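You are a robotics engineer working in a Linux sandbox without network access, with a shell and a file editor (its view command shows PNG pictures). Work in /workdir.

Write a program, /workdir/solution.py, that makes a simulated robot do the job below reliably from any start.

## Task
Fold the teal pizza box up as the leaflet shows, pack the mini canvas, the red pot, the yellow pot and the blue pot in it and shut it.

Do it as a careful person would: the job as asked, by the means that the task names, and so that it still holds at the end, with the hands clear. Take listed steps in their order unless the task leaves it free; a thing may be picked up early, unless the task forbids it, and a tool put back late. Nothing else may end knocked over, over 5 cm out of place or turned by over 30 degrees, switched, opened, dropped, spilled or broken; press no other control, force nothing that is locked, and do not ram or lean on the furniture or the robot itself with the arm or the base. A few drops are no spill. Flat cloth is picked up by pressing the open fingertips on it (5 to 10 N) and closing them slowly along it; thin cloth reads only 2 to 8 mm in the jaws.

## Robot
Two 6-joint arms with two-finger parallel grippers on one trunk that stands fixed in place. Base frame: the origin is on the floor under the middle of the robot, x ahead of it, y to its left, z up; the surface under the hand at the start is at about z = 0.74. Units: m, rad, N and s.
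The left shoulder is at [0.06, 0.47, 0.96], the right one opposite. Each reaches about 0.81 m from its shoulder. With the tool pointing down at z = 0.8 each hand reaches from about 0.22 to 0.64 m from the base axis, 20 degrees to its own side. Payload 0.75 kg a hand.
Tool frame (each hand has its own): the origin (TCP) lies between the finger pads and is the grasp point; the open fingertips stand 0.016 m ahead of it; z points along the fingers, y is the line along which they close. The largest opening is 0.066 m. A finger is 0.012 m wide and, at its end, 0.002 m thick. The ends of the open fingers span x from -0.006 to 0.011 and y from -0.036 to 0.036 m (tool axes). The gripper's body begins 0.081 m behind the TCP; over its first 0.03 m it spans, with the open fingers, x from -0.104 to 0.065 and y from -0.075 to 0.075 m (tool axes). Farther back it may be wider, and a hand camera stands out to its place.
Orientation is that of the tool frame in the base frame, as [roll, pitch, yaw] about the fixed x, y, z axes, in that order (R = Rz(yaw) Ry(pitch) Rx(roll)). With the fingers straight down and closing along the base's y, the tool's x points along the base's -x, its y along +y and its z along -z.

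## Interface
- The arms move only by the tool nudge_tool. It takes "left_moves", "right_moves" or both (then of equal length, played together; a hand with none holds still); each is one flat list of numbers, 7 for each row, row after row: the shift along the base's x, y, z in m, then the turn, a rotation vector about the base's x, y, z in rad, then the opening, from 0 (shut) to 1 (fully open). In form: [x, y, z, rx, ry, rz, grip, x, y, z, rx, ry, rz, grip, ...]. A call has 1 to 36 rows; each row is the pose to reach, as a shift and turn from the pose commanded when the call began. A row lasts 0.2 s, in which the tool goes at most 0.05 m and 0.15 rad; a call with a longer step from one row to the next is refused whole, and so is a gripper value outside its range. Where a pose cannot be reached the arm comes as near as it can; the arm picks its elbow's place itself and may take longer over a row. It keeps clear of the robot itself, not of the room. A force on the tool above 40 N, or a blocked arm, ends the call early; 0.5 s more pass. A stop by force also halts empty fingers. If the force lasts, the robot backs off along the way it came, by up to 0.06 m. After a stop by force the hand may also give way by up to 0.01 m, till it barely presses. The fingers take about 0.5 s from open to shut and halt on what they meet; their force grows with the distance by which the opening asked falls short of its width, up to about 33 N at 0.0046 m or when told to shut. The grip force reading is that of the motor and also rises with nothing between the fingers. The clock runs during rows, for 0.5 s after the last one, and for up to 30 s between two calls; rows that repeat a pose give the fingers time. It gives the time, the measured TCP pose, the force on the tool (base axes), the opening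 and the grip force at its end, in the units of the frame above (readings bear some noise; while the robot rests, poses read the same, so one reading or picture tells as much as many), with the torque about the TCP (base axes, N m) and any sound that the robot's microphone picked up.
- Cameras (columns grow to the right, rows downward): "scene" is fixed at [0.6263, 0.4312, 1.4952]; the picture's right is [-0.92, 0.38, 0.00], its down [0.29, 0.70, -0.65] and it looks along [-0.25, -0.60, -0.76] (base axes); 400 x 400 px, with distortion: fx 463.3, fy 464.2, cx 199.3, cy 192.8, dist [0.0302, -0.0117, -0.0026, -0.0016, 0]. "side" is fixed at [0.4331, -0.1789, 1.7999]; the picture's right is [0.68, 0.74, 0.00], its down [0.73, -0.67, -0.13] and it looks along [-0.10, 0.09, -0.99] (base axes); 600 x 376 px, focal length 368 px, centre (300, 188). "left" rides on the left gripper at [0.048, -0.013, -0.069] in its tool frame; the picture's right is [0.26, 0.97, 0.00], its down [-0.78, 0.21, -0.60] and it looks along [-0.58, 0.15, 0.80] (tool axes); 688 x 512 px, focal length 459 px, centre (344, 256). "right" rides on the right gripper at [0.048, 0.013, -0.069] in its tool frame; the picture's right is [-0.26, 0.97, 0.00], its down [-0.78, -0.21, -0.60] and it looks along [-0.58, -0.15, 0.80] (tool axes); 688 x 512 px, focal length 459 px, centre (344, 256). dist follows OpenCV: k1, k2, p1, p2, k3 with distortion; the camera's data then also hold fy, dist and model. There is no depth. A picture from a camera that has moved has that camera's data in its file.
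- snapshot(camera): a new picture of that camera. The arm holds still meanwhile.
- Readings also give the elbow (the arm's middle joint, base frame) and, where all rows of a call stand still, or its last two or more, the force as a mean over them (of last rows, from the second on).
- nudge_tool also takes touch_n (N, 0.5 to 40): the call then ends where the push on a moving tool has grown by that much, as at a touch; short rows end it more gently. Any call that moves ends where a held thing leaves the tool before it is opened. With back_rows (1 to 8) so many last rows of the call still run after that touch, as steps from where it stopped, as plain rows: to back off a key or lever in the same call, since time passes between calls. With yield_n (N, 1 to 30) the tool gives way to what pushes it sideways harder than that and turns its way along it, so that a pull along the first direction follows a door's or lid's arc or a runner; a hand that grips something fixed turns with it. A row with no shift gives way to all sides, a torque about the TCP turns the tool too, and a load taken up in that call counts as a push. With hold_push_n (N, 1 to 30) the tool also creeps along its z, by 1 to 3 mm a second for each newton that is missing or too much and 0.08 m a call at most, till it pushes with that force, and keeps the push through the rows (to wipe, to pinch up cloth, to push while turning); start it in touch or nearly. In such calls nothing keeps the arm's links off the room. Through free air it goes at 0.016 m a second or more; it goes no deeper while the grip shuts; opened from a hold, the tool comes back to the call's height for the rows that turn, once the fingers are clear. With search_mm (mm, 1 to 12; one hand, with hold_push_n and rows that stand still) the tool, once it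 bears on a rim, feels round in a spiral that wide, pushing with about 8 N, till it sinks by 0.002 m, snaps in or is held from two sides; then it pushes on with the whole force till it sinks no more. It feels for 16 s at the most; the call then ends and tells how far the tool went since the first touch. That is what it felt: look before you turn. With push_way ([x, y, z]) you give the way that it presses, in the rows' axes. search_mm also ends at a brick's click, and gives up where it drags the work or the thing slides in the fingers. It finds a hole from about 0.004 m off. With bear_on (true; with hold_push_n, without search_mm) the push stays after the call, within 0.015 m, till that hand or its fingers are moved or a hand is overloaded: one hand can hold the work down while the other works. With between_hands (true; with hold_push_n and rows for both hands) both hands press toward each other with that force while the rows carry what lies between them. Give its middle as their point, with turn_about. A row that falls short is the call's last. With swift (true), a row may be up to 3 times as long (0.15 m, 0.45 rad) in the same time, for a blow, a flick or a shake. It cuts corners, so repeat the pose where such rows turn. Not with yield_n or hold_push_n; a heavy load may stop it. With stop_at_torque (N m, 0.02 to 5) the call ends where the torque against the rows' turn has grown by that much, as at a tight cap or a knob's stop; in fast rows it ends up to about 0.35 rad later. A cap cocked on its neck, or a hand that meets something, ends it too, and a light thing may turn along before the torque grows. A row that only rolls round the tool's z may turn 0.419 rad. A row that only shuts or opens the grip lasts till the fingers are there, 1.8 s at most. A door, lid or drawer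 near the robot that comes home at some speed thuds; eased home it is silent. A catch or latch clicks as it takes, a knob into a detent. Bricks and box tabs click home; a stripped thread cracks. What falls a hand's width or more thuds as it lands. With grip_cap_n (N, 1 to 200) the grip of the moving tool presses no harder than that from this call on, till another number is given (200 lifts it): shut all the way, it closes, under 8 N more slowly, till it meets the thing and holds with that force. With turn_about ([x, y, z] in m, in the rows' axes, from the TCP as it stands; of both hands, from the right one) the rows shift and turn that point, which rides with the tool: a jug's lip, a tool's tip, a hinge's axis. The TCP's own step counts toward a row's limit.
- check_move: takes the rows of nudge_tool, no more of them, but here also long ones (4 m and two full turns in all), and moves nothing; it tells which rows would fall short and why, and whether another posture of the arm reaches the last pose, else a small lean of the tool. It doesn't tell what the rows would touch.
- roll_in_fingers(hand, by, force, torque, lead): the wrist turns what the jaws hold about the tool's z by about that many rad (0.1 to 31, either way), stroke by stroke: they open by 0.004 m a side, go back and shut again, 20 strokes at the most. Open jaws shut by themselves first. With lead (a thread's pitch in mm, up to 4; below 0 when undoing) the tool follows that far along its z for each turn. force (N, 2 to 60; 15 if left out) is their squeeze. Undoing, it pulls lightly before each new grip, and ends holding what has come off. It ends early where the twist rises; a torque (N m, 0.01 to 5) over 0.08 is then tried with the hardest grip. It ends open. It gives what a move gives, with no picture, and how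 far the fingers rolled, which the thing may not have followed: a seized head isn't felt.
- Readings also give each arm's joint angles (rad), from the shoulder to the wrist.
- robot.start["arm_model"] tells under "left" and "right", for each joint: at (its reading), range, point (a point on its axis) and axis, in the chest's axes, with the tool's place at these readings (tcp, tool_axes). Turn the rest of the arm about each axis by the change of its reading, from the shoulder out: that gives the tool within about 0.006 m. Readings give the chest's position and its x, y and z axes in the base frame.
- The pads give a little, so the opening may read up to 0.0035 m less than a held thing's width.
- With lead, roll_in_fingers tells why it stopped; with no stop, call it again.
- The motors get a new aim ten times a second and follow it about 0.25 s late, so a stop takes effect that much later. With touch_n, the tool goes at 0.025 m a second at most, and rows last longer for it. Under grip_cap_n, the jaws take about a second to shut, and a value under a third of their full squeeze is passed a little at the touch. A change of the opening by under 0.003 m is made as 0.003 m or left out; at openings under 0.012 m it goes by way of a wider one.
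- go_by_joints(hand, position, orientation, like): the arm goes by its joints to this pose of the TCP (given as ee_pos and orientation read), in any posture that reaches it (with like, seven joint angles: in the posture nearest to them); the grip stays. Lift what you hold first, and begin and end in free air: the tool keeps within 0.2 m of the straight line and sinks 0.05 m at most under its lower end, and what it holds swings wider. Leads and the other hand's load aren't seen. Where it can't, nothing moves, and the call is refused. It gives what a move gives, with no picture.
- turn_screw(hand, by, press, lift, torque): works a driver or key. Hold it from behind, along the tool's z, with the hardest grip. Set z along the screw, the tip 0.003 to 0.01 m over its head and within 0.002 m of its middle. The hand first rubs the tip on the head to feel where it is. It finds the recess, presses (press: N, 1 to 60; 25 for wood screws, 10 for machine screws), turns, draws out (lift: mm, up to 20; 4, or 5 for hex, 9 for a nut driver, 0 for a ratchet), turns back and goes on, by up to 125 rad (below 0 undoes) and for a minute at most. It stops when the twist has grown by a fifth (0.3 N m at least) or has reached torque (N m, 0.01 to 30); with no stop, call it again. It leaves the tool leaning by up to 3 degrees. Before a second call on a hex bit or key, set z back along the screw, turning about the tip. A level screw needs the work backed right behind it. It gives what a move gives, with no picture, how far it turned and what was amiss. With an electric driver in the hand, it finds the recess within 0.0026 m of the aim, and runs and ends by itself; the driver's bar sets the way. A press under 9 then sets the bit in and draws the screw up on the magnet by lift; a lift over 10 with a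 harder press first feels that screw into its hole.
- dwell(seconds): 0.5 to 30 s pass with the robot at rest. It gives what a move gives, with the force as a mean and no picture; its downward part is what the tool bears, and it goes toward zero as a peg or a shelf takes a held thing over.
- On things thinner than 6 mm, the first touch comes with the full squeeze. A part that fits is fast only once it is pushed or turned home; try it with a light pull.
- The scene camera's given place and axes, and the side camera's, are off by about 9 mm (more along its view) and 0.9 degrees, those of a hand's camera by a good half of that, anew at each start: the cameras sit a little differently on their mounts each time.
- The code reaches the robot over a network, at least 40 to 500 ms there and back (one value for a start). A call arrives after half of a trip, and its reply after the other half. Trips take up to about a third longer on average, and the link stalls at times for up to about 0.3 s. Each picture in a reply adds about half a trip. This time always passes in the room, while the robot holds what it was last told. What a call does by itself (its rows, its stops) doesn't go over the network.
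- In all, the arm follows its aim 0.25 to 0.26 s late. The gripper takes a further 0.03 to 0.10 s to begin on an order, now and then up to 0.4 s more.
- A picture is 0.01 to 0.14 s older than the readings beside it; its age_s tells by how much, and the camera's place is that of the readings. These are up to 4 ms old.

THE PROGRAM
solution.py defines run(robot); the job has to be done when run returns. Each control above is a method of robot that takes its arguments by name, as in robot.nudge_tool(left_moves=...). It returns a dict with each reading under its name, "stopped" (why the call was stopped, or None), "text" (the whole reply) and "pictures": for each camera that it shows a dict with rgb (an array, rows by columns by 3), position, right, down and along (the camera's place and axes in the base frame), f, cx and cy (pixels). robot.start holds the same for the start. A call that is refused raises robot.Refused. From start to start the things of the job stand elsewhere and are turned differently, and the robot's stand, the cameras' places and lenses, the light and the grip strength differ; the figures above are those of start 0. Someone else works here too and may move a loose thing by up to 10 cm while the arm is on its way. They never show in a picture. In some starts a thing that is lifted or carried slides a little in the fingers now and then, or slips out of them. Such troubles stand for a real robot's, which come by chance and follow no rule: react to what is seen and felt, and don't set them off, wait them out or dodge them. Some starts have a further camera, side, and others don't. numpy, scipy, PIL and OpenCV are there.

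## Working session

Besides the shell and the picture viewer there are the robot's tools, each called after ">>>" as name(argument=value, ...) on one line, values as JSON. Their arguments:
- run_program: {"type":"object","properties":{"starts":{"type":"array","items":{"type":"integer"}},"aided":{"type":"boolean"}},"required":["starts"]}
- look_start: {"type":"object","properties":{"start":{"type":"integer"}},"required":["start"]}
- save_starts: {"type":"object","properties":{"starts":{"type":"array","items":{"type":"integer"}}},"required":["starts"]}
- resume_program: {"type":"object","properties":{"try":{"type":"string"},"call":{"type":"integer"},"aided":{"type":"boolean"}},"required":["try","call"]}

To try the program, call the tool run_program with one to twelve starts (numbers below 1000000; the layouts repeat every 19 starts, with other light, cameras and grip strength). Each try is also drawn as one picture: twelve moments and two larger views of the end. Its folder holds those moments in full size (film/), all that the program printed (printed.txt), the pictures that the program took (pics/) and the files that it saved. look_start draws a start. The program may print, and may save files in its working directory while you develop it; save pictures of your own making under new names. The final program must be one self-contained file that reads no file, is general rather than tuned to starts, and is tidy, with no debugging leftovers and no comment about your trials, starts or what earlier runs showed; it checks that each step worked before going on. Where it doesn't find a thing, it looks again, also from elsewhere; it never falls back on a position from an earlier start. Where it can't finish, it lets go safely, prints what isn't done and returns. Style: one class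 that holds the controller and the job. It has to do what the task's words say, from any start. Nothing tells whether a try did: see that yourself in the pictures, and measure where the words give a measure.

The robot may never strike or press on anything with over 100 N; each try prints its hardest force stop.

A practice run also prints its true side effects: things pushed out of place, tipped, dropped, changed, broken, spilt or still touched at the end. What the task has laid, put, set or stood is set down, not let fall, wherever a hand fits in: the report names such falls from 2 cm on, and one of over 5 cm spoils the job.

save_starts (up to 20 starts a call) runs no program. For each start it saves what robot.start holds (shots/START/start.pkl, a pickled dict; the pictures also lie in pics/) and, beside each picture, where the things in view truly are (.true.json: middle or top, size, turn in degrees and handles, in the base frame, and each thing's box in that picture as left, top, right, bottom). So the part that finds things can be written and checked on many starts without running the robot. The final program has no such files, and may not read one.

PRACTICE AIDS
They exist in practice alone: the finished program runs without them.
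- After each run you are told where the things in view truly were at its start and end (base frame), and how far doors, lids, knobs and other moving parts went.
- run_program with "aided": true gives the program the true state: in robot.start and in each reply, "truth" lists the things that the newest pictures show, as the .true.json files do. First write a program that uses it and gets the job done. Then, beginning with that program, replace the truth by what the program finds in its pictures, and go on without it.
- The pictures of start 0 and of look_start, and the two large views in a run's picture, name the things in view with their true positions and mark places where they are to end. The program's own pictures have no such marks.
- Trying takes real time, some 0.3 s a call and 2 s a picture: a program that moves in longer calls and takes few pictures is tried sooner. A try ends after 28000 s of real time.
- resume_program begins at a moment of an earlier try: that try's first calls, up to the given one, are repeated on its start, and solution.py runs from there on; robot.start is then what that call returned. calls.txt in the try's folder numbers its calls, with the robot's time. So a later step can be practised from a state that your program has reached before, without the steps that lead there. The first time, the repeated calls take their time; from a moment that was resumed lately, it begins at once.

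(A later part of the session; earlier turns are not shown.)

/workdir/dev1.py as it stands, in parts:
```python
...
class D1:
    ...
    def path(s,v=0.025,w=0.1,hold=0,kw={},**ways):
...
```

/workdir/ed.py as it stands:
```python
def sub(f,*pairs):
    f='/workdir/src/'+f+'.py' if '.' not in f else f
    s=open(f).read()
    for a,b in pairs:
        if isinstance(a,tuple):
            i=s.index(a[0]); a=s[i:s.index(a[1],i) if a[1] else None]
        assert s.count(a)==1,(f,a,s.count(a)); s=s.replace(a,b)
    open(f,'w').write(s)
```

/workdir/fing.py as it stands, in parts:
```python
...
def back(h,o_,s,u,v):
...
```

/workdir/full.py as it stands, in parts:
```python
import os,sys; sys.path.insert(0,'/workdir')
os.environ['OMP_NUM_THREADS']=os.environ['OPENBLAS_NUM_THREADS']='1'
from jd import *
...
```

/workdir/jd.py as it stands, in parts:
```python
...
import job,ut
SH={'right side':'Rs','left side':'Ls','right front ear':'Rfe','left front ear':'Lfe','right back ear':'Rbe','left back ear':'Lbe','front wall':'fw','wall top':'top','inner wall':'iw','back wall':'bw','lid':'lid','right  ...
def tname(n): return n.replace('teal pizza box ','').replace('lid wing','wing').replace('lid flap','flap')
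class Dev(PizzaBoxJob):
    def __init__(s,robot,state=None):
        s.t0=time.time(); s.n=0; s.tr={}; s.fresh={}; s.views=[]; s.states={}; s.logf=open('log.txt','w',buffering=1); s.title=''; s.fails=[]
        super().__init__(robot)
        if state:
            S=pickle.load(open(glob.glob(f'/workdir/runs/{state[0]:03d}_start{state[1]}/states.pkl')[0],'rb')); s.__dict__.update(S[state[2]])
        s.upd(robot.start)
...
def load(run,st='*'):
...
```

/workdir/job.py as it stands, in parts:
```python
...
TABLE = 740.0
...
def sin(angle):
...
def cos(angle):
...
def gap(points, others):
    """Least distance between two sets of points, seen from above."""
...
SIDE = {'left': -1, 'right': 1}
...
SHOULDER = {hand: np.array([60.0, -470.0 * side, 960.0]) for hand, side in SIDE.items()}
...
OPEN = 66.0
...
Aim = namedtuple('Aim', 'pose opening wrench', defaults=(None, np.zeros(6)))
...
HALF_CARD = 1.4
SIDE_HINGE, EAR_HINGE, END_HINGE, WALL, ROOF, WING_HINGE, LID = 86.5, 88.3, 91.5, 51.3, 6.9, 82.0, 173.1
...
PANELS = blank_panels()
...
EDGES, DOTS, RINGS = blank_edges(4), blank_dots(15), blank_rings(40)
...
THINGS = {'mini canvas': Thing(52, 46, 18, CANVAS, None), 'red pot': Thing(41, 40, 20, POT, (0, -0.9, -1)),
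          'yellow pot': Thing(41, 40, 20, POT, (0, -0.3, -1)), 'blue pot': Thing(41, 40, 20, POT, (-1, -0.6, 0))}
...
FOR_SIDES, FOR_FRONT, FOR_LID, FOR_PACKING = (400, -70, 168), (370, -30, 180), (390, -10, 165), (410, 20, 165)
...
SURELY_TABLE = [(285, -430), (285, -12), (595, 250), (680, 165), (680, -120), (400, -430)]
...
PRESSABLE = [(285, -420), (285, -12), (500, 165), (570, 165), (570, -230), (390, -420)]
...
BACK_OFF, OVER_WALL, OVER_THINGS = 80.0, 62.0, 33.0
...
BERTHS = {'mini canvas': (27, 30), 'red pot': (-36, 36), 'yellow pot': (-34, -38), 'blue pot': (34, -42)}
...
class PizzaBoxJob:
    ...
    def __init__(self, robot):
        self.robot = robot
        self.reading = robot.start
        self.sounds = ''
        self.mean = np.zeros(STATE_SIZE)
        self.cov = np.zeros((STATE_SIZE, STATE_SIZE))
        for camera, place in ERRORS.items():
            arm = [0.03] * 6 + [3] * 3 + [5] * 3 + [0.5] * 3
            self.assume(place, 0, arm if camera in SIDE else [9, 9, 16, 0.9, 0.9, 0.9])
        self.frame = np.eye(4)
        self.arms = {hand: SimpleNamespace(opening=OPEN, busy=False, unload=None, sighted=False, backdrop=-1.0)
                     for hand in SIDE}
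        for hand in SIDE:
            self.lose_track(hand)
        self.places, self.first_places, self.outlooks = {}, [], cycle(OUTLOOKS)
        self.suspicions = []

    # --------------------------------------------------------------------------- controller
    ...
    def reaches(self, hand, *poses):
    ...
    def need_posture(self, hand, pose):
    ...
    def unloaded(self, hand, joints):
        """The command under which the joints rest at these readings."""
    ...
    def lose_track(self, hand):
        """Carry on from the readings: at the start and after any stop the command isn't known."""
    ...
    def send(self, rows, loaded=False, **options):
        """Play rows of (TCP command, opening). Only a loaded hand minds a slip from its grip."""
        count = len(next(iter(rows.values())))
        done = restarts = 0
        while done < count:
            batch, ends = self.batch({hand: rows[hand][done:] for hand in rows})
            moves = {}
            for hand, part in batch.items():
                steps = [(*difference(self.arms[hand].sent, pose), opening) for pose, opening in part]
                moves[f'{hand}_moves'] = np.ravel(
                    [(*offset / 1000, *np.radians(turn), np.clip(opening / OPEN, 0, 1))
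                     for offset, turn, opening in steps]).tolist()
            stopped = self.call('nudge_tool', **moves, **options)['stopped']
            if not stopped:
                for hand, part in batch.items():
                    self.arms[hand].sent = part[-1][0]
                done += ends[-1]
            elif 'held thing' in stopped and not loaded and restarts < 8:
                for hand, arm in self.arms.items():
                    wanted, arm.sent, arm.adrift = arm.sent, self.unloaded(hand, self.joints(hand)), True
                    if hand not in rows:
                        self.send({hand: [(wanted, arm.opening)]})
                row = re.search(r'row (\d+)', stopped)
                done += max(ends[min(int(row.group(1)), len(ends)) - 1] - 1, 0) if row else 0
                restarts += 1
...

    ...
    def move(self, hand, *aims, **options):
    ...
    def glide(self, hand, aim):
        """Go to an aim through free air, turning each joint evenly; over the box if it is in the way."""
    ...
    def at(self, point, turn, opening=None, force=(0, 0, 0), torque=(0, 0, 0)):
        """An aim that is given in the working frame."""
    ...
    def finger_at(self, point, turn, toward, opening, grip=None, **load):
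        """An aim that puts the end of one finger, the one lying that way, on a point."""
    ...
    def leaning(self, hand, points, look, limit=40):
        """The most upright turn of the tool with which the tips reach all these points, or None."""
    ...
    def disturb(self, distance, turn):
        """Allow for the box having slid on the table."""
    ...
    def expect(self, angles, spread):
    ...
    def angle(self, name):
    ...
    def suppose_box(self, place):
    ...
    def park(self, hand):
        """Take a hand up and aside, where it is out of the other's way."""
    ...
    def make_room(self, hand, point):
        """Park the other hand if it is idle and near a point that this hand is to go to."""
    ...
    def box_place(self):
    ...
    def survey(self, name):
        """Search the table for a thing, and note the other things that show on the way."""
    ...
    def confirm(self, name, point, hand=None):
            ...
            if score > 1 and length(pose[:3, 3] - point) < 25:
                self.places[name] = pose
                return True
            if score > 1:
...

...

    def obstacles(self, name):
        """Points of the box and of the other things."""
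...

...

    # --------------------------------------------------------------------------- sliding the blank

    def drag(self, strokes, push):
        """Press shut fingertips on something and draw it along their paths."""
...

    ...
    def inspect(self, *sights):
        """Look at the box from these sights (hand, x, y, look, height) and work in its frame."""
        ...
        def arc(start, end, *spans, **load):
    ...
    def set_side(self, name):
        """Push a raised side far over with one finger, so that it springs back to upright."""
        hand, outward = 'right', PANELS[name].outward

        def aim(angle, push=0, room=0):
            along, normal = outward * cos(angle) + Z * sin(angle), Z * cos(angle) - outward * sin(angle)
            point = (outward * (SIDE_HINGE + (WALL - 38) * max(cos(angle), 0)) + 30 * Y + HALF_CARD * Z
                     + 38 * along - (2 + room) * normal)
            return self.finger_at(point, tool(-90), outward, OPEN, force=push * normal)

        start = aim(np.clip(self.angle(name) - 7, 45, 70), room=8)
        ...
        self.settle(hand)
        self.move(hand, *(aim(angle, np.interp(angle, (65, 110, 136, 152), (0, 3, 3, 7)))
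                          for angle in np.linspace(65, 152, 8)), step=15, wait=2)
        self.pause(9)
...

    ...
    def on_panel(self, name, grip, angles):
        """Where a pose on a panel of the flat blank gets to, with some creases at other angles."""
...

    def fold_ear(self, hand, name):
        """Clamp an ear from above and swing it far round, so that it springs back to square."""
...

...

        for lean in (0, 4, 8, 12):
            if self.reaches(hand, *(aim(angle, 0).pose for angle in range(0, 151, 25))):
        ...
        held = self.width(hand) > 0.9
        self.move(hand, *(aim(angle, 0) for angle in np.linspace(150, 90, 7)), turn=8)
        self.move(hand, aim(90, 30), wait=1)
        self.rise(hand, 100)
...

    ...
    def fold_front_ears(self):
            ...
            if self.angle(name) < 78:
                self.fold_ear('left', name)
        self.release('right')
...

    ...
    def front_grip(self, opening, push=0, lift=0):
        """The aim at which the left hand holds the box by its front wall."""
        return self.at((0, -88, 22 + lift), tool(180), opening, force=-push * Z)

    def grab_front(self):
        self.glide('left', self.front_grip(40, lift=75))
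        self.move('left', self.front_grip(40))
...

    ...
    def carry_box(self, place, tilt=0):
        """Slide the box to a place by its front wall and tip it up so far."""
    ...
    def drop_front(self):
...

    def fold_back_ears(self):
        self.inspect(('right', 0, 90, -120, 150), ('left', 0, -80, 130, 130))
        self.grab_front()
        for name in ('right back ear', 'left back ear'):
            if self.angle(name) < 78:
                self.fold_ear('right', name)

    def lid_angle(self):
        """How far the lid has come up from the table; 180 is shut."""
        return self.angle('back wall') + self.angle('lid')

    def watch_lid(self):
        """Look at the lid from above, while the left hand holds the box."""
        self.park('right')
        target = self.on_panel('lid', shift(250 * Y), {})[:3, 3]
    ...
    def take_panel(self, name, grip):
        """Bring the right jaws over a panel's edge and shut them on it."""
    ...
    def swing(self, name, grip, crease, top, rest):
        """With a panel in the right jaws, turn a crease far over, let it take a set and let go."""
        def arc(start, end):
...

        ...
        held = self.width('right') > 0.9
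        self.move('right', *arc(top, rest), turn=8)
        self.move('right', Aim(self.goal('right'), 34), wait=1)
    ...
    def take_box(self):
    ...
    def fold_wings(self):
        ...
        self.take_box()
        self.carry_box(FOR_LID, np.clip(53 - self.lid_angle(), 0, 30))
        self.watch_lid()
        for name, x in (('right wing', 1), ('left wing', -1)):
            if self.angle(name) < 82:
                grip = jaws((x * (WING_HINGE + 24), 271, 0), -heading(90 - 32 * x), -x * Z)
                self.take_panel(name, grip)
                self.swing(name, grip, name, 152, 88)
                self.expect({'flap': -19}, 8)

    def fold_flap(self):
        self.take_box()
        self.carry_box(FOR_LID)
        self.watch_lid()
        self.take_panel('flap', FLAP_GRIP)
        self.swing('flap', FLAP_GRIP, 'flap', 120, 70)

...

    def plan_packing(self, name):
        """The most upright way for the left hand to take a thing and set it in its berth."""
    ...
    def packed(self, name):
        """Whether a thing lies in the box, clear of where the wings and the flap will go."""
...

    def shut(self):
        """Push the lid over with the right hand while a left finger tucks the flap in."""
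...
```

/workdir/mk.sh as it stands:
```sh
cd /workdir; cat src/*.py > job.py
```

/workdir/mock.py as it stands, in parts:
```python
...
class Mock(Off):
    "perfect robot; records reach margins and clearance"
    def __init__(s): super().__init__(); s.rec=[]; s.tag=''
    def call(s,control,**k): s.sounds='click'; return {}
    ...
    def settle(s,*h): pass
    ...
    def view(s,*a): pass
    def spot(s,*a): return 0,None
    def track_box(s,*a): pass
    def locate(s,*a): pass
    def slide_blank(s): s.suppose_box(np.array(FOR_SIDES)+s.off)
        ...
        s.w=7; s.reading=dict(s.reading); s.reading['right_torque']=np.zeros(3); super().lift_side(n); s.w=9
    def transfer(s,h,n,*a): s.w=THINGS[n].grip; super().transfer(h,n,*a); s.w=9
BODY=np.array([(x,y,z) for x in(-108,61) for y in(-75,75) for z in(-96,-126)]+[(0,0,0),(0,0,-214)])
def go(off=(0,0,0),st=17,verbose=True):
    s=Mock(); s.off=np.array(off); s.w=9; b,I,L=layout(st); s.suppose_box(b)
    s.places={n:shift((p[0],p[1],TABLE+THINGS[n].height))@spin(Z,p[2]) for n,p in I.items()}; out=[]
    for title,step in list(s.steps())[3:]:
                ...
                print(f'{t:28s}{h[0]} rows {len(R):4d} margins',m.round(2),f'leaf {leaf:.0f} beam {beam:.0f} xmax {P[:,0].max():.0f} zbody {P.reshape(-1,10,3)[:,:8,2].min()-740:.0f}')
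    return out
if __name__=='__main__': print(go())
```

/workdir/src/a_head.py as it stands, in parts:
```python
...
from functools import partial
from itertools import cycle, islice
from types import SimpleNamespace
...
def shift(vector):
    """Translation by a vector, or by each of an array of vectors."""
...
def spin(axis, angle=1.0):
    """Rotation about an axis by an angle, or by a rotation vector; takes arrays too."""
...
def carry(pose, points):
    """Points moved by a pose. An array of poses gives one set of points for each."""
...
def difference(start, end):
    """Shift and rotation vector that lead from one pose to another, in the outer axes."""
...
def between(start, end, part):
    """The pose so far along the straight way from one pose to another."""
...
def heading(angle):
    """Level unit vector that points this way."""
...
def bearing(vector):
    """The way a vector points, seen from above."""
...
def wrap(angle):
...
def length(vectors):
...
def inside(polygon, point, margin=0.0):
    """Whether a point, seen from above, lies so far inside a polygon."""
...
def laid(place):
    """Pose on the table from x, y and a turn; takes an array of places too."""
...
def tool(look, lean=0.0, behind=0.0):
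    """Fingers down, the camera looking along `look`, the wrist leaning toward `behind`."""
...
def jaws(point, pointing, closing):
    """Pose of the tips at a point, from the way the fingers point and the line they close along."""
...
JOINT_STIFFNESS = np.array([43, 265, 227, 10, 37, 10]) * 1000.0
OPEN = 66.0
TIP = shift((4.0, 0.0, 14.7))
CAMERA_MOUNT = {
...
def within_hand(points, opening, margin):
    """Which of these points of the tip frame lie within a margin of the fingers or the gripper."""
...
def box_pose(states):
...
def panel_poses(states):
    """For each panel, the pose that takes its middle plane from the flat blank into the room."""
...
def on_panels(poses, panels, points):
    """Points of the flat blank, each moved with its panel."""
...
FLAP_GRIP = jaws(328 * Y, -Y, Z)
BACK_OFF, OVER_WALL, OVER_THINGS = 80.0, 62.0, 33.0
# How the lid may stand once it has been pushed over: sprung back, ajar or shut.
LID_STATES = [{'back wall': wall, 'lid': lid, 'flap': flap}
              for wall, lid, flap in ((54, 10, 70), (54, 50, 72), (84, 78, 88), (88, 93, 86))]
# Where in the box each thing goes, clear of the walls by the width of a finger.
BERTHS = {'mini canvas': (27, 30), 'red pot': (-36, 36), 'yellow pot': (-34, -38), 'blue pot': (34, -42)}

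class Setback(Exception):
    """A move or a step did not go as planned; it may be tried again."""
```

```bash
cd /workdir
cat > solution.py <<'E'
import os,sys; sys.path.insert(0,'/workdir')
os.environ['OMP_NUM_THREADS']=os.environ['OPENBLAS_NUM_THREADS']='1'
from jd import *
def run(robot):
    s=Dev(robot); s.suppose_box(FOR_FRONT); s.mean[50]+=110; s.frame=box_pose(s.mean); s.box_points=lambda: np.array([[900.,900,0]])
    for h in SIDE: s.park(h)
    def chk(hand,poses):
        a=s.arms[hand]; rows=[]
        for p in poses:
            o,t=difference(a.sent,s.unloaded(hand,s.need_posture(hand,p))); rows+=[*o/1000,*np.radians(t),0]
        r=robot.check_move(**{hand+'_moves':[float(x) for x in rows]}); return r['text']
    s.glide('left',s.front_grip(0))
    for name in ('right back ear','left back ear'):
        side=PANELS[name].parent; x,y=PANELS[side].outward[0],1
        def aim(angle,lean):
            grip=jaws((x*(SIDE_HINGE+32),y*(EAR_HINGE+42),0),-x*X*cos(lean)+y*Y*sin(lean),y*Z)
            return s.on_panel(name,grip,{side:90,name:angle})
        for lean in (0,6,12,18):
            try:
                s.glide('right',Aim(aim(90,lean),0))
                t=chk('right',[aim(a,lean) for a in range(120,181,3)]); print(name,lean,re.sub(r'\s+',' ',t)[:230 if lean==0 else 130])
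            except Setback as e: print(name,lean,e)
E
```

```text
(no output)
```

>>> run_program(starts=[114])

```text
start 114: the program ran to its end; ended at 20 s after 23 calls; force stops 0; side effects: none; picture: runs/077_start114/film.png
truly, at the start (base frame, m): teal pizza box middle [0.285, -0.173, 0.741], turned 147.0 degrees; mini canvas middle [0.594, -0.101, 0.749], turned 26.0 degrees; teal pizza box inside top [0.284, -0.175, 0.743], turned 147.0 degrees; red pot middle [0.593, 0.11, 0.75], turned -42.0 degrees; yellow pot middle [0.407, 0.128, 0.75], turned 27.0 degrees; blue pot middle [0.509, 0.05, 0.75], turned -168.0 degrees; teal pizza box left side middle [0.378, -0.235, 0.741], turned to 0.0 degrees (shut 90.0, open 0.0); teal pizza box inner wall middle [0.381, -0.027, 0.741], turned to 0.0 degrees (shut 90.0, open 0.0); teal pizza box left front ear middle [0.443, -0.137, 0.741], turned to -0.0 degrees (shut 90.0, open 0.0); teal pizza box right front ear middle [0.256, -0.013, 0.741], turned to -0.0 degrees (shut 90.0, open 0.0); teal pizza box wall top middle [0.365, -0.051, 0.741], turned to -0.0 degrees (shut 90.0, open 0.0); teal pizza box front wall middle [0.349, -0.075, 0.741], turned to -0.0 degrees (shut 90.0, open 0.0); teal pizza box left back ear middle [0.314, -0.332, 0.741], turned to 0.0 degrees (shut 90.0, open 0.0); teal pizza box back wall middle [0.22, -0.271, 0.741], turned to -0.0 degrees (shut 90.0, open 0.0); teal pizza box right side middle [0.191, -0.111, 0.741], turned to 0.0 degrees (shut 90.0, open 0.0); teal pizza box right back ear middle [0.127, -0.209, 0.741], turned to 0.0 degrees (shut 90.0, open 0.0)
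truly, at the end (base frame, m): teal pizza box middle [0.285, -0.173, 0.741], turned 147.0 degrees; mini canvas middle [0.594, -0.101, 0.749], turned 26.0 degrees; teal pizza box inside top [0.284, -0.175, 0.743], turned 147.0 degrees; red pot middle [0.593, 0.11, 0.75], turned -42.0 degrees; yellow pot middle [0.407, 0.128, 0.75], turned 27.0 degrees; blue pot middle [0.509, 0.05, 0.75], turned -168.0 degrees; teal pizza box left front ear middle [0.443, -0.137, 0.741], turned to -0.0 degrees (shut 90.0, open 0.0); teal pizza box inner wall middle [0.381, -0.027, 0.741], turned to 0.0 degrees (shut 90.0, open 0.0); teal pizza box front wall middle [0.349, -0.075, 0.741], turned to -0.0 degrees (shut 90.0, open 0.0); teal pizza box wall top middle [0.365, -0.051, 0.741], turned to -0.0 degrees (shut 90.0, open 0.0); teal pizza box left side middle [0.378, -0.235, 0.741], turned to 0.0 degrees (shut 90.0, open 0.0); teal pizza box right front ear middle [0.256, -0.013, 0.741], turned to -0.0 degrees (shut 90.0, open 0.0); teal pizza box right side middle [0.191, -0.111, 0.741], turned to 0.0 degrees (shut 90.0, open 0.0); teal pizza box left back ear middle [0.314, -0.332, 0.741], turned to 0.0 degrees (shut 90.0, open 0.0); teal pizza box back wall middle [0.22, -0.271, 0.741], turned to -0.0 degrees (shut 90.0, open 0.0); leaflet middle [0.645, -0.4, 0.873], turned -126.0 degrees
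truly, parts that move: teal pizza box left side turns from 90 (shut) to 0 (open) degrees: 0 at the start, 0 to 0 on the way, 0 at the end; teal pizza box inner wall turns from 90 (shut) to 0 (open) degrees: 0 at the start, 0 to 0 on the way, 0 at the end; teal pizza box left front ear turns from 90 (shut) to 0 (open) degrees: -0 at the start, -0 to -0 on the way, -0 at the end; teal pizza box right front ear turns from 90 (shut) to 0 (open) degrees: -0 at the start, -0 to -0 on the way, -0 at the end; teal pizza box wall top turns from 90 (shut) to 0 (open) degrees: -0 at the start, -0 to -0 on the way, -0 at the end; teal pizza box front wall turns from 90 (shut) to 0 (open) degrees: -0 at the start, -0 to -0 on the way, -0 at the end; teal pizza box left back ear turns from 90 (shut) to 0 (open) degrees: 0 at the start, 0 to 0 on the way, 0 at the end; teal pizza box back wall turns from 90 (shut) to 0 (open) degrees: -0 at the start, -0 to -0 on the way, -0 at the end
right back ear 0 every row is in reach
right back ear 6 every row is in reach
right back ear 12 every row is in reach
right back ear 18 every row is in reach
left back ear 0 every row is in reach
left back ear 6 every row is in reach
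left back ear 12 every row is in reach
left back ear 18 every row is in reach
```

```bash
cd /workdir; cat > solution.py <<'E'
import os,sys; sys.path.insert(0,'/workdir')
os.environ['OMP_NUM_THREADS']=os.environ['OPENBLAS_NUM_THREADS']='1'
from jd import *
class D(Dev):
    def call(s,c,**k):
        r=super().call(c,**k); s.text=r['text']; return r
def run(robot):
    s=D(robot); s.suppose_box(FOR_FRONT); s.mean[50]+=110; s.frame=box_pose(s.mean); s.box_points=lambda: np.array([[900.,900,0]])
    for h in SIDE: s.park(h)
    for gx,name,lean,flip in [(0,'right',0,1),(0,'right',8,1),(0,'right',16,1),(-15,'right',0,1),(-30,'right',0,1),(0,'right',0,-1),(0,'left',0,1),(0,'left',8,1)]:
        side=name+' side'; name+=' back ear'; x,y=PANELS[side].outward[0],1
        def aim(angle):
            grip=jaws((x*(SIDE_HINGE+32),y*(EAR_HINGE+42),0),-x*X*cos(lean)+y*Y*sin(lean),y*Z*flip)
            return Aim(s.on_panel(name,grip,{side:90,name:angle}),0)
        try:
            s.glide('right',aim(60)); s.glide('left',s.at((gx,-88,22),tool(180),8))
            A=np.arange(100,181,2.5)
            s.move('right',aim(100)); s.move('right',*[aim(a) for a in A])
            m=re.search(r'row (\d+): (.*)',s.text); print(gx,name,lean,flip,(A[int(m[1])-1],m[2][:70]) if m else 'ok')
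            s.lose_track('right'); s.move('right',aim(90))
        except Setback as e: print(gx,name,lean,flip,e)
E
```

```text
(no output)
```

>>> resume_program(try="077_start114", call=1, aided=true)

```text
start 114: the program ran to its end; ended at 138 s after 50 calls; force stops 0; side effects: none; picture: runs/078_start114/film.png
truly, at the start (base frame, m): teal pizza box middle [0.285, -0.173, 0.741], turned 147.0 degrees; mini canvas middle [0.594, -0.101, 0.749], turned 26.0 degrees; teal pizza box inside top [0.284, -0.175, 0.743], turned 147.0 degrees; red pot middle [0.593, 0.11, 0.75], turned -42.0 degrees; yellow pot middle [0.407, 0.128, 0.75], turned 27.0 degrees; blue pot middle [0.509, 0.05, 0.75], turned -168.0 degrees; teal pizza box left side middle [0.378, -0.235, 0.741], turned to 0.0 degrees (shut 90.0, open 0.0); teal pizza box inner wall middle [0.381, -0.027, 0.741], turned to 0.0 degrees (shut 90.0, open 0.0); teal pizza box left front ear middle [0.443, -0.137, 0.741], turned to -0.0 degrees (shut 90.0, open 0.0); teal pizza box right front ear middle [0.256, -0.013, 0.741], turned to -0.0 degrees (shut 90.0, open 0.0); teal pizza box wall top middle [0.365, -0.051, 0.741], turned to -0.0 degrees (shut 90.0, open 0.0); teal pizza box front wall middle [0.349, -0.075, 0.741], turned to -0.0 degrees (shut 90.0, open 0.0); teal pizza box left back ear middle [0.314, -0.332, 0.741], turned to 0.0 degrees (shut 90.0, open 0.0); teal pizza box back wall middle [0.22, -0.271, 0.741], turned to -0.0 degrees (shut 90.0, open 0.0); teal pizza box right side middle [0.191, -0.111, 0.741], turned to 0.0 degrees (shut 90.0, open 0.0); teal pizza box right back ear middle [0.127, -0.209, 0.741], turned to 0.0 degrees (shut 90.0,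 open 0.0)
truly, at the end (base frame, m): teal pizza box middle [0.285, -0.173, 0.741], turned 147.0 degrees; mini canvas middle [0.594, -0.101, 0.749], turned 26.0 degrees; teal pizza box inside top [0.284, -0.175, 0.743], turned 147.0 degrees; red pot middle [0.593, 0.11, 0.75], turned -42.0 degrees; yellow pot middle [0.407, 0.128, 0.75], turned 27.0 degrees; blue pot middle [0.509, 0.05, 0.75], turned -168.0 degrees; teal pizza box left front ear middle [0.443, -0.137, 0.741], turned to -0.0 degrees (shut 90.0, open 0.0); teal pizza box front wall middle [0.349, -0.075, 0.741], turned to -0.0 degrees (shut 90.0, open 0.0); teal pizza box inner wall middle [0.381, -0.027, 0.741], turned to 0.0 degrees (shut 90.0, open 0.0); teal pizza box wall top middle [0.365, -0.051, 0.741], turned to -0.0 degrees (shut 90.0, open 0.0); teal pizza box left side middle [0.378, -0.235, 0.741], turned to 0.0 degrees (shut 90.0, open 0.0); teal pizza box right front ear middle [0.256, -0.013, 0.741], turned to -0.0 degrees (shut 90.0, open 0.0); teal pizza box right side middle [0.191, -0.111, 0.741], turned to 0.0 degrees (shut 90.0, open 0.0); teal pizza box left back ear middle [0.314, -0.332, 0.741], turned to 0.0 degrees (shut 90.0, open 0.0); teal pizza box back wall middle [0.22, -0.271, 0.741], turned to -0.0 degrees (shut 90.0, open 0.0); leaflet middle [0.645, -0.4, 0.873], turned -126.0 degrees
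truly, parts that move: teal pizza box left side turns from 90 (shut) to 0 (open) degrees: 0 at the start, 0 to 0 on the way, 0 at the end; teal pizza box inner wall turns from 90 (shut) to 0 (open) degrees: 0 at the start, 0 to 0 on the way, 0 at the end; teal pizza box left front ear turns from 90 (shut) to 0 (open) degrees: -0 at the start, -0 to -0 on the way, -0 at the end; teal pizza box right front ear turns from 90 (shut) to 0 (open) degrees: -0 at the start, -0 to -0 on the way, -0 at the end; teal pizza box wall top turns from 90 (shut) to 0 (open) degrees: -0 at the start, -0 to -0 on the way, -0 at the end; teal pizza box front wall turns from 90 (shut) to 0 (open) degrees: -0 at the start, -0 to -0 on the way, -0 at the end; teal pizza box left back ear turns from 90 (shut) to 0 (open) degrees: 0 at the start, 0 to 0 on the way, 0 at the end; teal pizza box back wall turns from 90 (shut) to 0 (open) degrees: -0 at the start, -0 to -0 on the way, -0 at the end
0 right back ear 0 1 ok
0 right back ear 8 1 ok
0 right back ear 16 1 ok
-15 right back ear 0 1 ok
-30 right back ear 0 1 ok
0 right back ear 0 -1 the right hand does not reach [309. -85. 883.]
0 left back ear 0 1 ok
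0 left back ear 8 1 ok
```

```bash
cd /workdir; python - <<'E'
from ed import sub
sub('/workdir/solution.py',("s.suppose_box(FOR_FRONT); s.mean[50]+=110;","S=pickle.load(open('/workdir/runs/076_start114/states.pkl','rb')); s.mean=S[405]['mean']; print((s.mean[:6]*57).round(1),(s.mean[15:21]*57).round(1));"),
("(0,'right',0,-1),","(-15,'right',8,1),"))
E
```

```text
(no output)
```

>>> resume_program(try="077_start114", call=1, aided=true)

```text
start 114: the program ran to its end; ended at 135 s after 53 calls; force stops 0; side effects: none; picture: runs/079_start114/film.png
truly, at the start (base frame, m): teal pizza box middle [0.285, -0.173, 0.741], turned 147.0 degrees; mini canvas middle [0.594, -0.101, 0.749], turned 26.0 degrees; teal pizza box inside top [0.284, -0.175, 0.743], turned 147.0 degrees; red pot middle [0.593, 0.11, 0.75], turned -42.0 degrees; yellow pot middle [0.407, 0.128, 0.75], turned 27.0 degrees; blue pot middle [0.509, 0.05, 0.75], turned -168.0 degrees; teal pizza box left side middle [0.378, -0.235, 0.741], turned to 0.0 degrees (shut 90.0, open 0.0); teal pizza box inner wall middle [0.381, -0.027, 0.741], turned to 0.0 degrees (shut 90.0, open 0.0); teal pizza box left front ear middle [0.443, -0.137, 0.741], turned to -0.0 degrees (shut 90.0, open 0.0); teal pizza box right front ear middle [0.256, -0.013, 0.741], turned to -0.0 degrees (shut 90.0, open 0.0); teal pizza box wall top middle [0.365, -0.051, 0.741], turned to -0.0 degrees (shut 90.0, open 0.0); teal pizza box front wall middle [0.349, -0.075, 0.741], turned to -0.0 degrees (shut 90.0, open 0.0); teal pizza box left back ear middle [0.314, -0.332, 0.741], turned to 0.0 degrees (shut 90.0, open 0.0); teal pizza box back wall middle [0.22, -0.271, 0.741], turned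 to -0.0 degrees (shut 90.0, open 0.0); teal pizza box right side middle [0.191, -0.111, 0.741], turned to 0.0 degrees (shut 90.0, open 0.0); teal pizza box right back ear middle [0.127, -0.209, 0.741], turned to 0.0 degrees (shut 90.0, open 0.0)
truly, at the end (base frame, m): teal pizza box middle [0.285, -0.173, 0.741], turned 147.0 degrees; mini canvas middle [0.594, -0.101, 0.749], turned 26.0 degrees; teal pizza box inside top [0.284, -0.175, 0.743], turned 147.0 degrees; red pot middle [0.593, 0.11, 0.75], turned -42.0 degrees; yellow pot middle [0.407, 0.128, 0.75], turned 27.0 degrees; blue pot middle [0.509, 0.05, 0.75], turned -168.0 degrees; teal pizza box left front ear middle [0.443, -0.137, 0.741], turned to -0.0 degrees (shut 90.0, open 0.0); teal pizza box inner wall middle [0.381, -0.027, 0.741], turned to 0.0 degrees (shut 90.0, open 0.0); teal pizza box front wall middle [0.349, -0.075, 0.741], turned to -0.0 degrees (shut 90.0, open 0.0); teal pizza box wall top middle [0.365, -0.051, 0.741], turned to -0.0 degrees (shut 90.0, open 0.0); teal pizza box left side middle [0.378, -0.235, 0.741], turned to 0.0 degrees (shut 90.0, open 0.0); teal pizza box right front ear middle [0.256, -0.013, 0.741], turned to -0.0 degrees (shut 90.0, open 0.0); teal pizza box left back ear middle [0.314, -0.332, 0.741], turned to 0.0 degrees (shut 90.0, open 0.0); teal pizza box right side middle [0.191, -0.111, 0.741], turned to 0.0 degrees (shut 90.0, open 0.0); teal pizza box back wall middle [0.22, -0.271, 0.741], turned to -0.0 degrees (shut 90.0, open 0.0); leaflet middle [0.645, -0.4, 0.873], turned -126.0 degrees
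truly, parts that move: teal pizza box left side turns from 90 (shut) to 0 (open) degrees: 0 at the start, 0 to 0 on the way, 0 at the end; teal pizza box inner wall turns from 90 (shut) to 0 (open) degrees: 0 at the start, 0 to 0 on the way, 0 at the end; teal pizza box left front ear turns from 90 (shut) to 0 (open) degrees: -0 at the start, -0 to -0 on the way, -0 at the end; teal pizza box right front ear turns from 90 (shut) to 0 (open) degrees: -0 at the start, -0 to -0 on the way, -0 at the end; teal pizza box wall top turns from 90 (shut) to 0 (open) degrees: -0 at the start, -0 to -0 on the way, -0 at the end; teal pizza box front wall turns from 90 (shut) to 0 (open) degrees: -0 at the start, -0 to -0 on the way, -0 at the end; teal pizza box left back ear turns from 90 (shut) to 0 (open) degrees: 0 at the start, 0 to 0 on the way, 0 at the end; teal pizza box back wall turns from 90 (shut) to 0 (open) degrees: -0 at the start, -0 to -0 on the way, -0 at the end
[-0.7  0.   0.3  0.8  1.6 -3.1] [ 1.1  0.1  0.2 -2.2 -0.9  0.1]
0 right back ear 0 1 (np.float64(142.5), 'the arm would meet the other arm; short by 0.004 m and 0.087 rad)')
0 right back ear 8 1 (np.float64(147.5), 'the arm would meet the other arm; short by 0.003 m and 0.07 rad)')
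0 right back ear 16 1 ok
-15 right back ear 0 1 ok
-30 right back ear 0 1 ok
-15 right back ear 8 1 ok
0 left back ear 0 1 ok
0 left back ear 8 1 ok
```

```bash
cd /workdir; cp -r src v/src_076; python - <<'E'
from ed import sub
sub('e_things',(("    def obstacles(self, name):","    # --------------------------------------------------------------------------- sliding the blank"),'''    def note_obstacles(self, name):
        """Note what is in the way of a thing: the edges of the box and the other things."""
        edges = on_panels(panel_poses(self.mean), EDGES.panel, EDGES.points)
        self.walls = edges[edges[:, 2] > TABLE + 15]
        self.obstacles = np.vstack([edges[::2]] + [carry(pose, THINGS[other].points)
                                                   for other, pose in self.places.items() if other != name])

    def passes(self, hand, poses, opening, margin):
        """Whether a hand reaches all these poses and keeps off the raised parts of the box."""
        return (self.reaches(hand, *poses)
                and not within_hand(carry(np.linalg.inv(poses), self.walls), opening, margin).any())

    def finger_room(self, name, tips):
        """How far the fingers on both sides of a thing stay from anything else."""
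        return gap(carry(tips, np.outer((-1, 1), Y) * (THINGS[name].width / 2 + 9)), self.obstacles)

    def grasp(self, hand, name, pose, lean):
        """A pose of the tips that takes a thing with this lean and touches nothing else, or None."""
        thing = THINGS[name]
        middle = pose[:3, 3] - (thing.height - 10) * Z
        outward = bearing(middle - SHOULDER[hand])
        if thing.colour:
            looks = outward + np.array([0, -30, 30, -60, 60, -90, 90])
        else:
            looks = [outward + wrap(2 * (bearing(pose[:3, 1]) - outward)) / 2]
        for look in looks:
            tips = shift(middle) @ tool(look, lean, look + 180) @ shift(5 * Z)
            if (self.passes(hand, tips @ shift(np.outer((0, -30), Z)), thing.width + 18, 4)
                    and self.finger_room(name, tips) > 11):
                return tips
        return None

    def carrying_way(self, hand, name, grasp, end):
        """Poses that carry a thing low but clear of the box, or None if there is no such way."""
        width = THINGS[name].width
        if not (self.passes(hand, [end], width + 8, 3) and self.finger_room(name, end) > 6):
            return None
        way = [between(grasp, end, part) for part in np.linspace(0, 1, 13)]
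        way = [shift(np.interp(gap(pose[:3, 3], self.walls), (85, 125), (OVER_WALL, OVER_THINGS)) * Z) @ pose
               for pose in way]
        return [grasp, *way, end] if self.passes(hand, way, width, 8) else None

    def plan_carry(self, name, pose, targets, steepest=40):
        """The easiest way to carry a thing to one of these targets, or None."""
        foot, best = shift(-pose[:3, 3] * (1, 1, 0) - TABLE * Z), None
        for lean, hand in product(range(0, steepest + 1, 5), SIDE):
            near = [target for target in targets if target.hand == hand
                    and length((target.point - SHOULDER[hand])[:2]) < UPRIGHT_REACH + 3.3 * lean
                    and (best is None or target.cost + 2 * lean < best.cost)]
            grasp = self.grasp(hand, name, pose, lean) if near else None
            for target in near[:12] if grasp is not None else ():
                motion = shift(target.point) @ spin(Z, target.look - bearing(-grasp[:3, 0])) @ foot
                way = self.carrying_way(hand, name, grasp, motion @ grasp)
                if way:
                    best = SimpleNamespace(cost=target.cost + 2 * lean, hand=hand, way=way, motion=motion)
                    break
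        return best

    def transfer(self, name, plan):
        """Take a thing, carry it as planned, set it down and let it go."""
        thing, hand, point = THINGS[name], plan.hand, self.places[name][:3, 3]
        grasp, *way, end = plan.way
        self.make_room(hand, end[:3, 3])
        self.glide(hand, Aim(grasp @ shift(-60 * Z), min(thing.width + 18, OPEN)))
        score, pose = self.spot(self.view(hand), name, point)
        if score > 1 and length(pose[:3, 3] - point) > 8:
            self.places[name] = pose
            raise Setback(f'the {name} has been moved')
        self.move(hand, Aim(grasp @ shift(-24 * Z)))
        self.settle(hand)
        self.move(hand, Aim(grasp), step=8)
        self.move(hand, Aim(grasp, 0), wait=3, grip_cap_n=16)
        if abs(self.width(hand) - thing.grip) > 6:
            raise Setback(f'the {name} is not in the jaws')
        self.arms[hand].unload = Aim(grasp)
        self.move(hand, *map(Aim, way), step=30, loaded=True)
        self.arms[hand].unload = Aim(end)
        self.settle(hand)
        self.move(hand, Aim(shift(8 * Z) @ end), Aim(shift(-Z) @ end, wrench=-2 * np.eye(6)[2]),
                  step=10, loaded=True)
        if abs(self.width(hand) - thing.grip) > 6:
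            raise Setback(f'the {name} has slipped out')
        self.places[name], self.arms[hand].unload = plan.motion @ self.places[name], None
        self.move(hand, Aim(end, thing.width + 8), wait=1)
        self.move(hand, Aim(end @ shift(-30 * Z)), Aim(shift(70 * Z) @ end @ shift(-30 * Z)))

    def bare(self, point):
        """Whether a point is on the table and clear of the leaflet, going by where things stood."""
        firsts = self.first_places
        beyond = any(bearing(first) >= bearing(point) and length(first[:2]) <= length(point[:2]) for first in firsts)
        return inside(PRESSABLE, point) or (
            (beyond or inside(SURELY_TABLE, point)) and bearing(point) > min(map(bearing, firsts)) - 2
            and sum(point[:2]) < max(850, *(sum(first[:2]) for first in firsts)))

    def draw(self, name, good):
        """Slide a thing under a fingertip, by the shortest clear way to a pose that is good."""
        points, pose = THINGS[name].points, self.places[name]
        start, room = pose[:3, 3], min(gap(carry(pose, points), self.obstacles), 15)
        hands = sorted(SIDE, key=lambda hand: length(SHOULDER[hand] - start))
        for distance, way, hand in product(range(30, 200, 15), range(0, 360, 15), hands):
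            slide = distance * heading(way)
            swept = carry(shift(np.linspace(0.15 * slide, 1.15 * slide, 10)) @ pose, points)
            if not self.bare(start + slide) or gap(swept.reshape(-1, 3), self.obstacles) < room:
                continue
            path = np.linspace(start, start + 1.15 * slide, 3)
            turn = self.leaning(hand, path, bearing(start - SHOULDER[hand]))
            if (turn is not None and self.passes(hand, shift(path) @ turn, 0, 8)
                    and good(shift(0.85 * slide) @ pose) and good(shift(slide) @ pose)):
                self.drag({hand: (path, turn)}, 6)
                self.places[name] = shift(slide) @ pose
                return True
        return False

    def bring(self, name, arrived, targets_of, watch):
        """Move a thing till it has arrived; if it can't be carried as it lies, it is slid first."""
        hand = None
        for _ in range(7):
            self.locate(name, hand)
            if arrived(self.places[name]):
                return
            self.note_obstacles(name)
            targets = sorted(targets_of(name), key=lambda target: target.cost)
            plan = self.plan_carry(name, self.places[name], targets)
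            if plan and plan.hand != self.last_eye:
                hand = plan.hand
                continue
            if plan:
                self.transfer(name, plan)
            elif not any(self.draw(name, lambda pose: arrived(pose) or self.plan_carry(name, pose, targets, steepest))
                         for steepest in (15, 35)):
                break
            hand = plan and plan.hand
            watch()
        raise Setback(f'the {name} does not get to where it is wanted')

    def find_things(self):
        for name in THINGS:
            if name not in self.places:
                self.survey(name)
        self.first_places = [pose[:3, 3] for pose in self.places.values()]

    def clear_workplace(self):
        """Move aside what lies where the box is to be slid and folded, or would lie beside its lid."""
        stations = self.route() + [FOR_FRONT]
        route = np.vstack([np.linspace(start, end, 10) for start, end in zip(stations, stations[1:])])
        keep_out = np.vstack([carry(laid(route), EDGES.points[EDGES.cut][::3]).reshape(-1, 3),
                              carry(laid(route[::2]), DOTS.points[::2]).reshape(-1, 3),
                              carry(laid(FOR_PACKING), BESIDE_LID)])

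        def aside(name, pose):
            return gap(carry(pose, THINGS[name].points), keep_out) > 18

        def spots(name):
            size, start = length(THINGS[name].points).max(), self.places[name][:3, 3]
            for x, y in product(range(300, 670, 15), range(-200, 400, 15)):
                point = np.array([x, y, TABLE])
                if self.bare(point) and gap(point, self.obstacles) > size + 22 and gap(point, keep_out) > size + 28:
                    far = min(length((point - shoulder)[:2]) for shoulder in SHOULDER.values()) - UPRIGHT_REACH
                    for hand in SIDE:
                        yield Target(length(point - start) + 3 * max(far - 40, 0), hand, point,
                                     bearing(point - SHOULDER[hand]))

        for name in THINGS:
            if name not in self.places or not aside(name, self.places[name]):
                self.bring(name, partial(aside, name), spots, lambda: None)

'''))
sub('g_end',(("    def plan_packing(self, name):","    def shut(self):"),'''    def packed(self, name, pose):
        """Whether a thing lies in the box, clear of where the wings and the flap will go."""
        return abs(carry(np.linalg.inv(box_pose(self.mean)) @ pose, THINGS[name].points)[:, :2]).max() < 76

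    def berths(self, name):
        """The free places for a thing in the box; its own is the best."""
        box, turn = box_pose(self.mean), self.box_place()[2]
        for offset in product(range(-96, 97, 8), repeat=2):
            pose = box @ shift((*np.add(BERTHS[name], offset), 2 * HALF_CARD))
            points = carry(pose, THINGS[name].points)
            if self.packed(name, pose @ shift(np.sign([*BERTHS[name], 0]) * 4)) and gap(points, self.obstacles) > 6:
                for hand, look in product(SIDE, (90, 105)):
                    yield Target(6 * length(offset), hand, pose[:3, 3], turn - SIDE[hand] * look)

    def watch_box(self):
        self.disturb(3, 1)
        self.inspect(('left', 0, 0, 90, 110))

    def pack(self, name):
        if self.arms['left'].busy or length((self.box_place() - FOR_PACKING)[:2]) > 40:
            self.take_box()
            self.carry_box(FOR_PACKING)
            self.drop_front()
            self.inspect(('right', 0, 120, -120, 190), ('left', 0, -40, 130, 150))
        self.watch_box()
        self.bring(name, partial(self.packed, name), self.berths, self.watch_box)

'''))
sub('a_head',("from itertools import cycle, islice","from itertools import cycle, islice, product"),
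("BACK_OFF, OVER_WALL, OVER_THINGS = 80.0, 62.0, 33.0\n","""BACK_OFF, OVER_WALL, OVER_THINGS = 80.0, 62.0, 33.0
# The area round the open lid in which a hand can't get down to the table.
BESIDE_LID = np.mgrid[-150:151:15, 120:331:15, 0:1].reshape(3, -1).T
# A point at which a hand may set a thing down, looking that way; the lower its cost, the better.
Target = namedtuple('Target', 'cost hand point look')
"""),
("OPEN = 66.0\n","OPEN, UPRIGHT_REACH = 66.0, 600.0\n"))
sub('d_look',("                self.places[name] = pose\n                return True","                self.places[name], self.last_eye = pose, eye\n                return True"))
sub('b_ctrl',("        self.suspicions = []\n","        self.suspicions, self.last_eye, self.front_x = [], None, 0\n        self.obstacles = self.walls = np.zeros((0, 3))\n"),
("""            stopped = self.call('nudge_tool', **moves, **options)['stopped']
""","""            reply = self.call('nudge_tool', **moves, **options)
            stopped = reply['stopped'] or ' '.join(re.findall(r'.*out of reach.*', reply['text']))
"""))
sub('f_fold',
("""            point = (outward * (SIDE_HINGE + (WALL - 38) * max(cos(angle), 0)) + 30 * Y + HALF_CARD * Z
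                     + 38 * along - (2 + room) * normal)
            return self.finger_at(point, tool(-90), outward, OPEN, force=push * normal)
""","""            reach = np.interp(angle, (65, 100, 152), (38, 43, 37))
            point = (outward * (SIDE_HINGE + (WALL - reach) * max(cos(angle), 0)) + 25 * Y + HALF_CARD * Z
                     + reach * along - (2 + room) * normal)
            return self.finger_at(point, tool(-90), outward, OPEN, force=push * normal - press * Z)
"""),
("def aim(angle, push=0, room=0):\n            along","def aim(angle, push=0, press=0, room=0):\n            along"),
("""aim(angle, np.interp(angle, (65, 110, 136, 152), (0, 3, 3, 7)))
                          for""","""aim(angle, np.interp(angle, (65, 110), (0, 3)), np.interp(angle, (127, 152), (0, 7)))
                          for"""),
('''        """Push a raised side far over with one finger, so that it springs back to upright."""''','''        """Push a raised side far over with one finger, so that it springs back to upright.

        The finger slides toward the crease as it pushes, so that friction holds the blank back.
        """'''),
("def fold_ear(self, hand, name):","def fold_ear(self, hand, name, leans):"),
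("for lean in (0, 4, 8, 12):","for lean in leans:"),
("np.linspace(150, 90, 7)), turn=8)\n        self.move(hand, aim(90, 30), wait=1)","np.linspace(150, 96, 7)), turn=8)\n        self.move(hand, aim(96, 30), wait=1)"),
("self.fold_ear('left', name)","self.fold_ear('left', name, (0, 4, 8, 12))"),
("return self.at((0, -88, 22 + lift)","return self.at((self.front_x, -88, 22 + lift)"),
("    def grab_front(self):\n","    def grab_front(self, x=0):\n        self.front_x = x\n"),
(("    def fold_back_ears(self):","    def lid_angle(self):"),'''    def fold_back_ears(self):
        """The left hand holds the front wall off its middle, to leave room for the right one."""
        for _ in range(3):
            self.inspect(('right', 0, 90, -120, 150), ('left', 0, -80, 130, 130))
            ears = [name for name in ('right back ear', 'left back ear') if self.angle(name) < 83]
            if not ears:
                return
            self.grab_front(-28)
            for name in ears:
                self.fold_ear('right', name, (10, 5, 0))
            self.drop_front()
        raise Setback('a back ear does not stay in')

'''),
("self.move('right', *arc(top, rest), turn=8)","self.move('right', *arc(top, rest + 8), turn=8)"),
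(("        self.carry_box(FOR_LID, np.clip(53 - self.lid_angle(), 0, 30))","    def fold_flap(self):"),'''        self.carry_box(FOR_LID, np.clip(53 - self.lid_angle(), 0, 30))
        for _ in range(3):
            self.watch_lid()
            wings = [name for name in ('right wing', 'left wing') if self.angle(name) < 80]
            if not wings:
                return
            for name in wings:
                x = PANELS[name].outward[0]
                grip = jaws((x * (WING_HINGE + 24), 271, 0), -heading(90 - 32 * x), -x * Z)
                self.take_panel(name, grip)
                self.swing(name, grip, name, 152, 86)
                self.expect({'flap': -19}, 8)
        raise Setback('a wing does not stay up')

'''))
sub('/workdir/mock.py',("    def locate(s,*a): pass","    def locate(s,n,h=None): s.last_eye=h or min(SIDE,key=lambda h:length(SHOULDER[h]-s.places[n][:3,3]))"),
("    def transfer(s,h,n,*a): s.w=THINGS[n].grip; super().transfer(h,n,*a); s.w=9","""    def transfer(s,n,p):
        s.w=THINGS[n].grip; super().transfer(n,p); s.w=9; q=carry(np.linalg.inv(box_pose(s.mean)),s.places[n][:3,3])[:2] if 'pack' in s.tag else s.places[n][:2,3]
        s.ev.append(f"{'P' if 'pack' in s.tag else 'A'}{n[0]}:{p.hand[0]}{np.degrees(np.arccos(-p.way[0][2,2]-1e-9*0 if abs(p.way[0][2,2])<1 else 1)):.0f}"+('' if 'pack' in s.tag and length(q-BERTHS[n])<2 else f'({q[0]:.0f},{q[1]:.0f})'))
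    def draw(s,n,g):
        r=super().draw(n,g); s.ev.append(f'D{n[0]}({s.places[n][0,3]:.0f},{s.places[n][1,3]:.0f})' if r else 'D-'); return r"""),
("s.rec=[]; s.tag=''","s.rec=[]; s.tag=''; s.ev=[]"),
("def go(off=(0,0,0),st=17,verbose=True):","def go(off=(0,0,0),st=17,verbose=True,jit=0,seed=0):"),
("for n,p in I.items()}; out=[]","for n,p in I.items()}; out=[]; R=np.random.default_rng(seed)\n    for n in s.places: s.places[n]=shift((*R.uniform(-jit,jit,2),0))@s.places[n]@spin(Z,R.uniform(-180,180)*(jit>0))"),
("    return out\n","    return s.ev+out\n"))
E
sh mk.sh; cat > t.py <<'E'
from mock import *
for st in range(19):
    t=time.time(); print(st,*go(st=st,verbose=False),f'{time.time()-t:.0f}s',flush=True)
E
python t.py
```

```text
Traceback (most recent call last):
  File "/workdir/t.py", line 3, in <module>
    t=time.time(); print(st,*go(st=st,verbose=False),f'{time.time()-t:.0f}s',flush=True)
                             ~~^^^^^^^^^^^^^^^^^^^^^
  File "/workdir/mock.py", line 34, in go
    try: step()
         ~~~~^^
  File "/workdir/job.py", line 1303, in clear_workplace
    self.bring(name, partial(aside, name), spots, lambda: None)
    ~~~~~~~~~~^^^^^^^^^^^^^^^^^^^^^^^^^^^^^^^^^^^^^^^^^^^^^^^^^
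  File "/workdir/job.py", line 1267, in bring
    elif not any(self.draw(name, lambda pose: arrived(pose) or self.plan_carry(name, pose, targets, steepest))
             ~~~^^^^^^^^^^^^^^^^^^^^^^^^^^^^^^^^^^^^^^^^^^^^^^^^^^^^^^^^^^^^^^^^^^^^^^^^^^^^^^^^^^^^^^^^^^^^^^
  File "/workdir/job.py", line 1267, in <genexpr>
    elif not any(self.draw(name, lambda pose: arrived(pose) or self.plan_carry(name, pose, targets, steepest))
                 ~~~~~~~~~^^^^^^^^^^^^^^^^^^^^^^^^^^^^^^^^^^^^^^^^^^^^^^^^^^^^^^^^^^^^^^^^^^^^^^^^^^^^^^^^^^^^
  File "/workdir/mock.py", line 26, in draw
    r=super().draw(n,g); s.ev.append(f'D{n[0]}({s.places[n][0,3]:.0f},{s.places[n][1,3]:.0f})' if r else 'D-'); return r
  File "/workdir/jd.py", line 79, in draw
    im=(255*(v.picture['rgb']/255)**g).astype(np.uint8); pn,e=s.visible_edges(v,s.mean)
             ^^^^^^^^^
AttributeError: 'str' object has no attribute 'picture'
```

```bash
cd /workdir; sed -i 's/def draw(self, name, good)/def slide_thing(self, name, good)/; s/self\.draw(name/self.slide_thing(name/' src/e_things.py; sed -i 's/def draw(s,n,g)/def slide_thing(s,n,g)/; s/super().draw(n,g)/super().slide_thing(n,g)/' mock.py; sh mk.sh; python t.py
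```

```text
0 Dm(624,-101) Ay:l0(525,175) Ab:l10(600,175) D- D- Pr:l20 Py:l0 Pb:l10 locking the front wall: the tabs have not clicked packing the mini canvas: the mini canvas does not get to where it is wanted 5s
1 Pm:l0 Pr:l15 Py:l0 Pb:l0 locking the front wall: the tabs have not clicked 2s
2 Ar:l10(585,130) Ab:r15(570,-170) Pm:l0 Pr:l15 Py:l0 Pb:r15 locking the front wall: the tabs have not clicked 2s
3 Am:l35(600,130) Ar:l0(510,190) Ab:l0(555,235) Pm:l15 Pr:l15 Py:r20 Pb:l0 locking the front wall: the tabs have not clicked 2s
4 Pm:l0 Pr:l15 Py:l0 Pb:l0 locking the front wall: the tabs have not clicked 2s
5 Pm:l0 Pr:l15 Py:l0 Pb:l0 locking the front wall: the tabs have not clicked 2s
6 Dm(637,53) Ar:l0(495,205) D- D- Pr:l15 Py:r20 Pb:l10 locking the front wall: the tabs have not clicked packing the mini canvas: the mini canvas does not get to where it is wanted 4s
7 Ar:l20(570,115) Ay:l35(540,175) Ab:l0(585,220) D- D- Pr:l15 Py:l0 Pb:l0 locking the front wall: the tabs have not clicked packing the mini canvas: the mini canvas does not get to where it is wanted 4s
8 Am:r30(600,-155) Ar:l0(525,175) Ay:r20(660,-200) Pm:r10 Pr:l15 Py:r20 Pb:l20 locking the front wall: the tabs have not clicked 2s
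9 Pm:l0 Pr:l15 Py:l0 Pb:l0 locking the front wall: the tabs have not clicked 2s
10 Ay:l0(525,175) Ab:l10(570,115) Pm:l15 Pr:l15 Py:l0 Pb:l10 locking the front wall: the tabs have not clicked 2s
11 Pm:l0 Pr:l15 Py:l0 Pb:l0 locking the front wall: the tabs have not clicked 2s
12 Dm(611,79) Ar:l0(540,160) Ay:r35(615,-50) Ab:l20(615,175) D- D- Pr:l15 D- Dy(572,-38) Py:r25 Pb:l15 locking the front wall: the tabs have not clicked packing the mini canvas: the mini canvas does not get to where it is wanted 5s
13 Ay:r20(600,-95) Ab:l30(570,115) D- D- Pr:l15 Py:r20 Pb:l10 locking the front wall: the tabs have not clicked packing the mini canvas: the mini canvas does not get to where it is wanted 4s
14 Pm:l0 Pr:l15 Py:l0 Pb:l0 locking the front wall: the tabs have not clicked 2s
15 Pm:l0 Pr:l15 Py:l0 Pb:l0 locking the front wall: the tabs have not clicked 2s
16 Ar:l0(525,175) Ay:l35(600,85) Pm:l20 Pr:l15 Py:l25 Pb:r15 locking the front wall: the tabs have not clicked 2s
17 Pm:l0 Pr:l15 Py:l0 Pb:l0 locking the front wall: the tabs have not clicked 2s
18 Pm:l0 Pr:l15 Py:l0 Pb:l0 locking the front wall: the tabs have not clicked 2s
```

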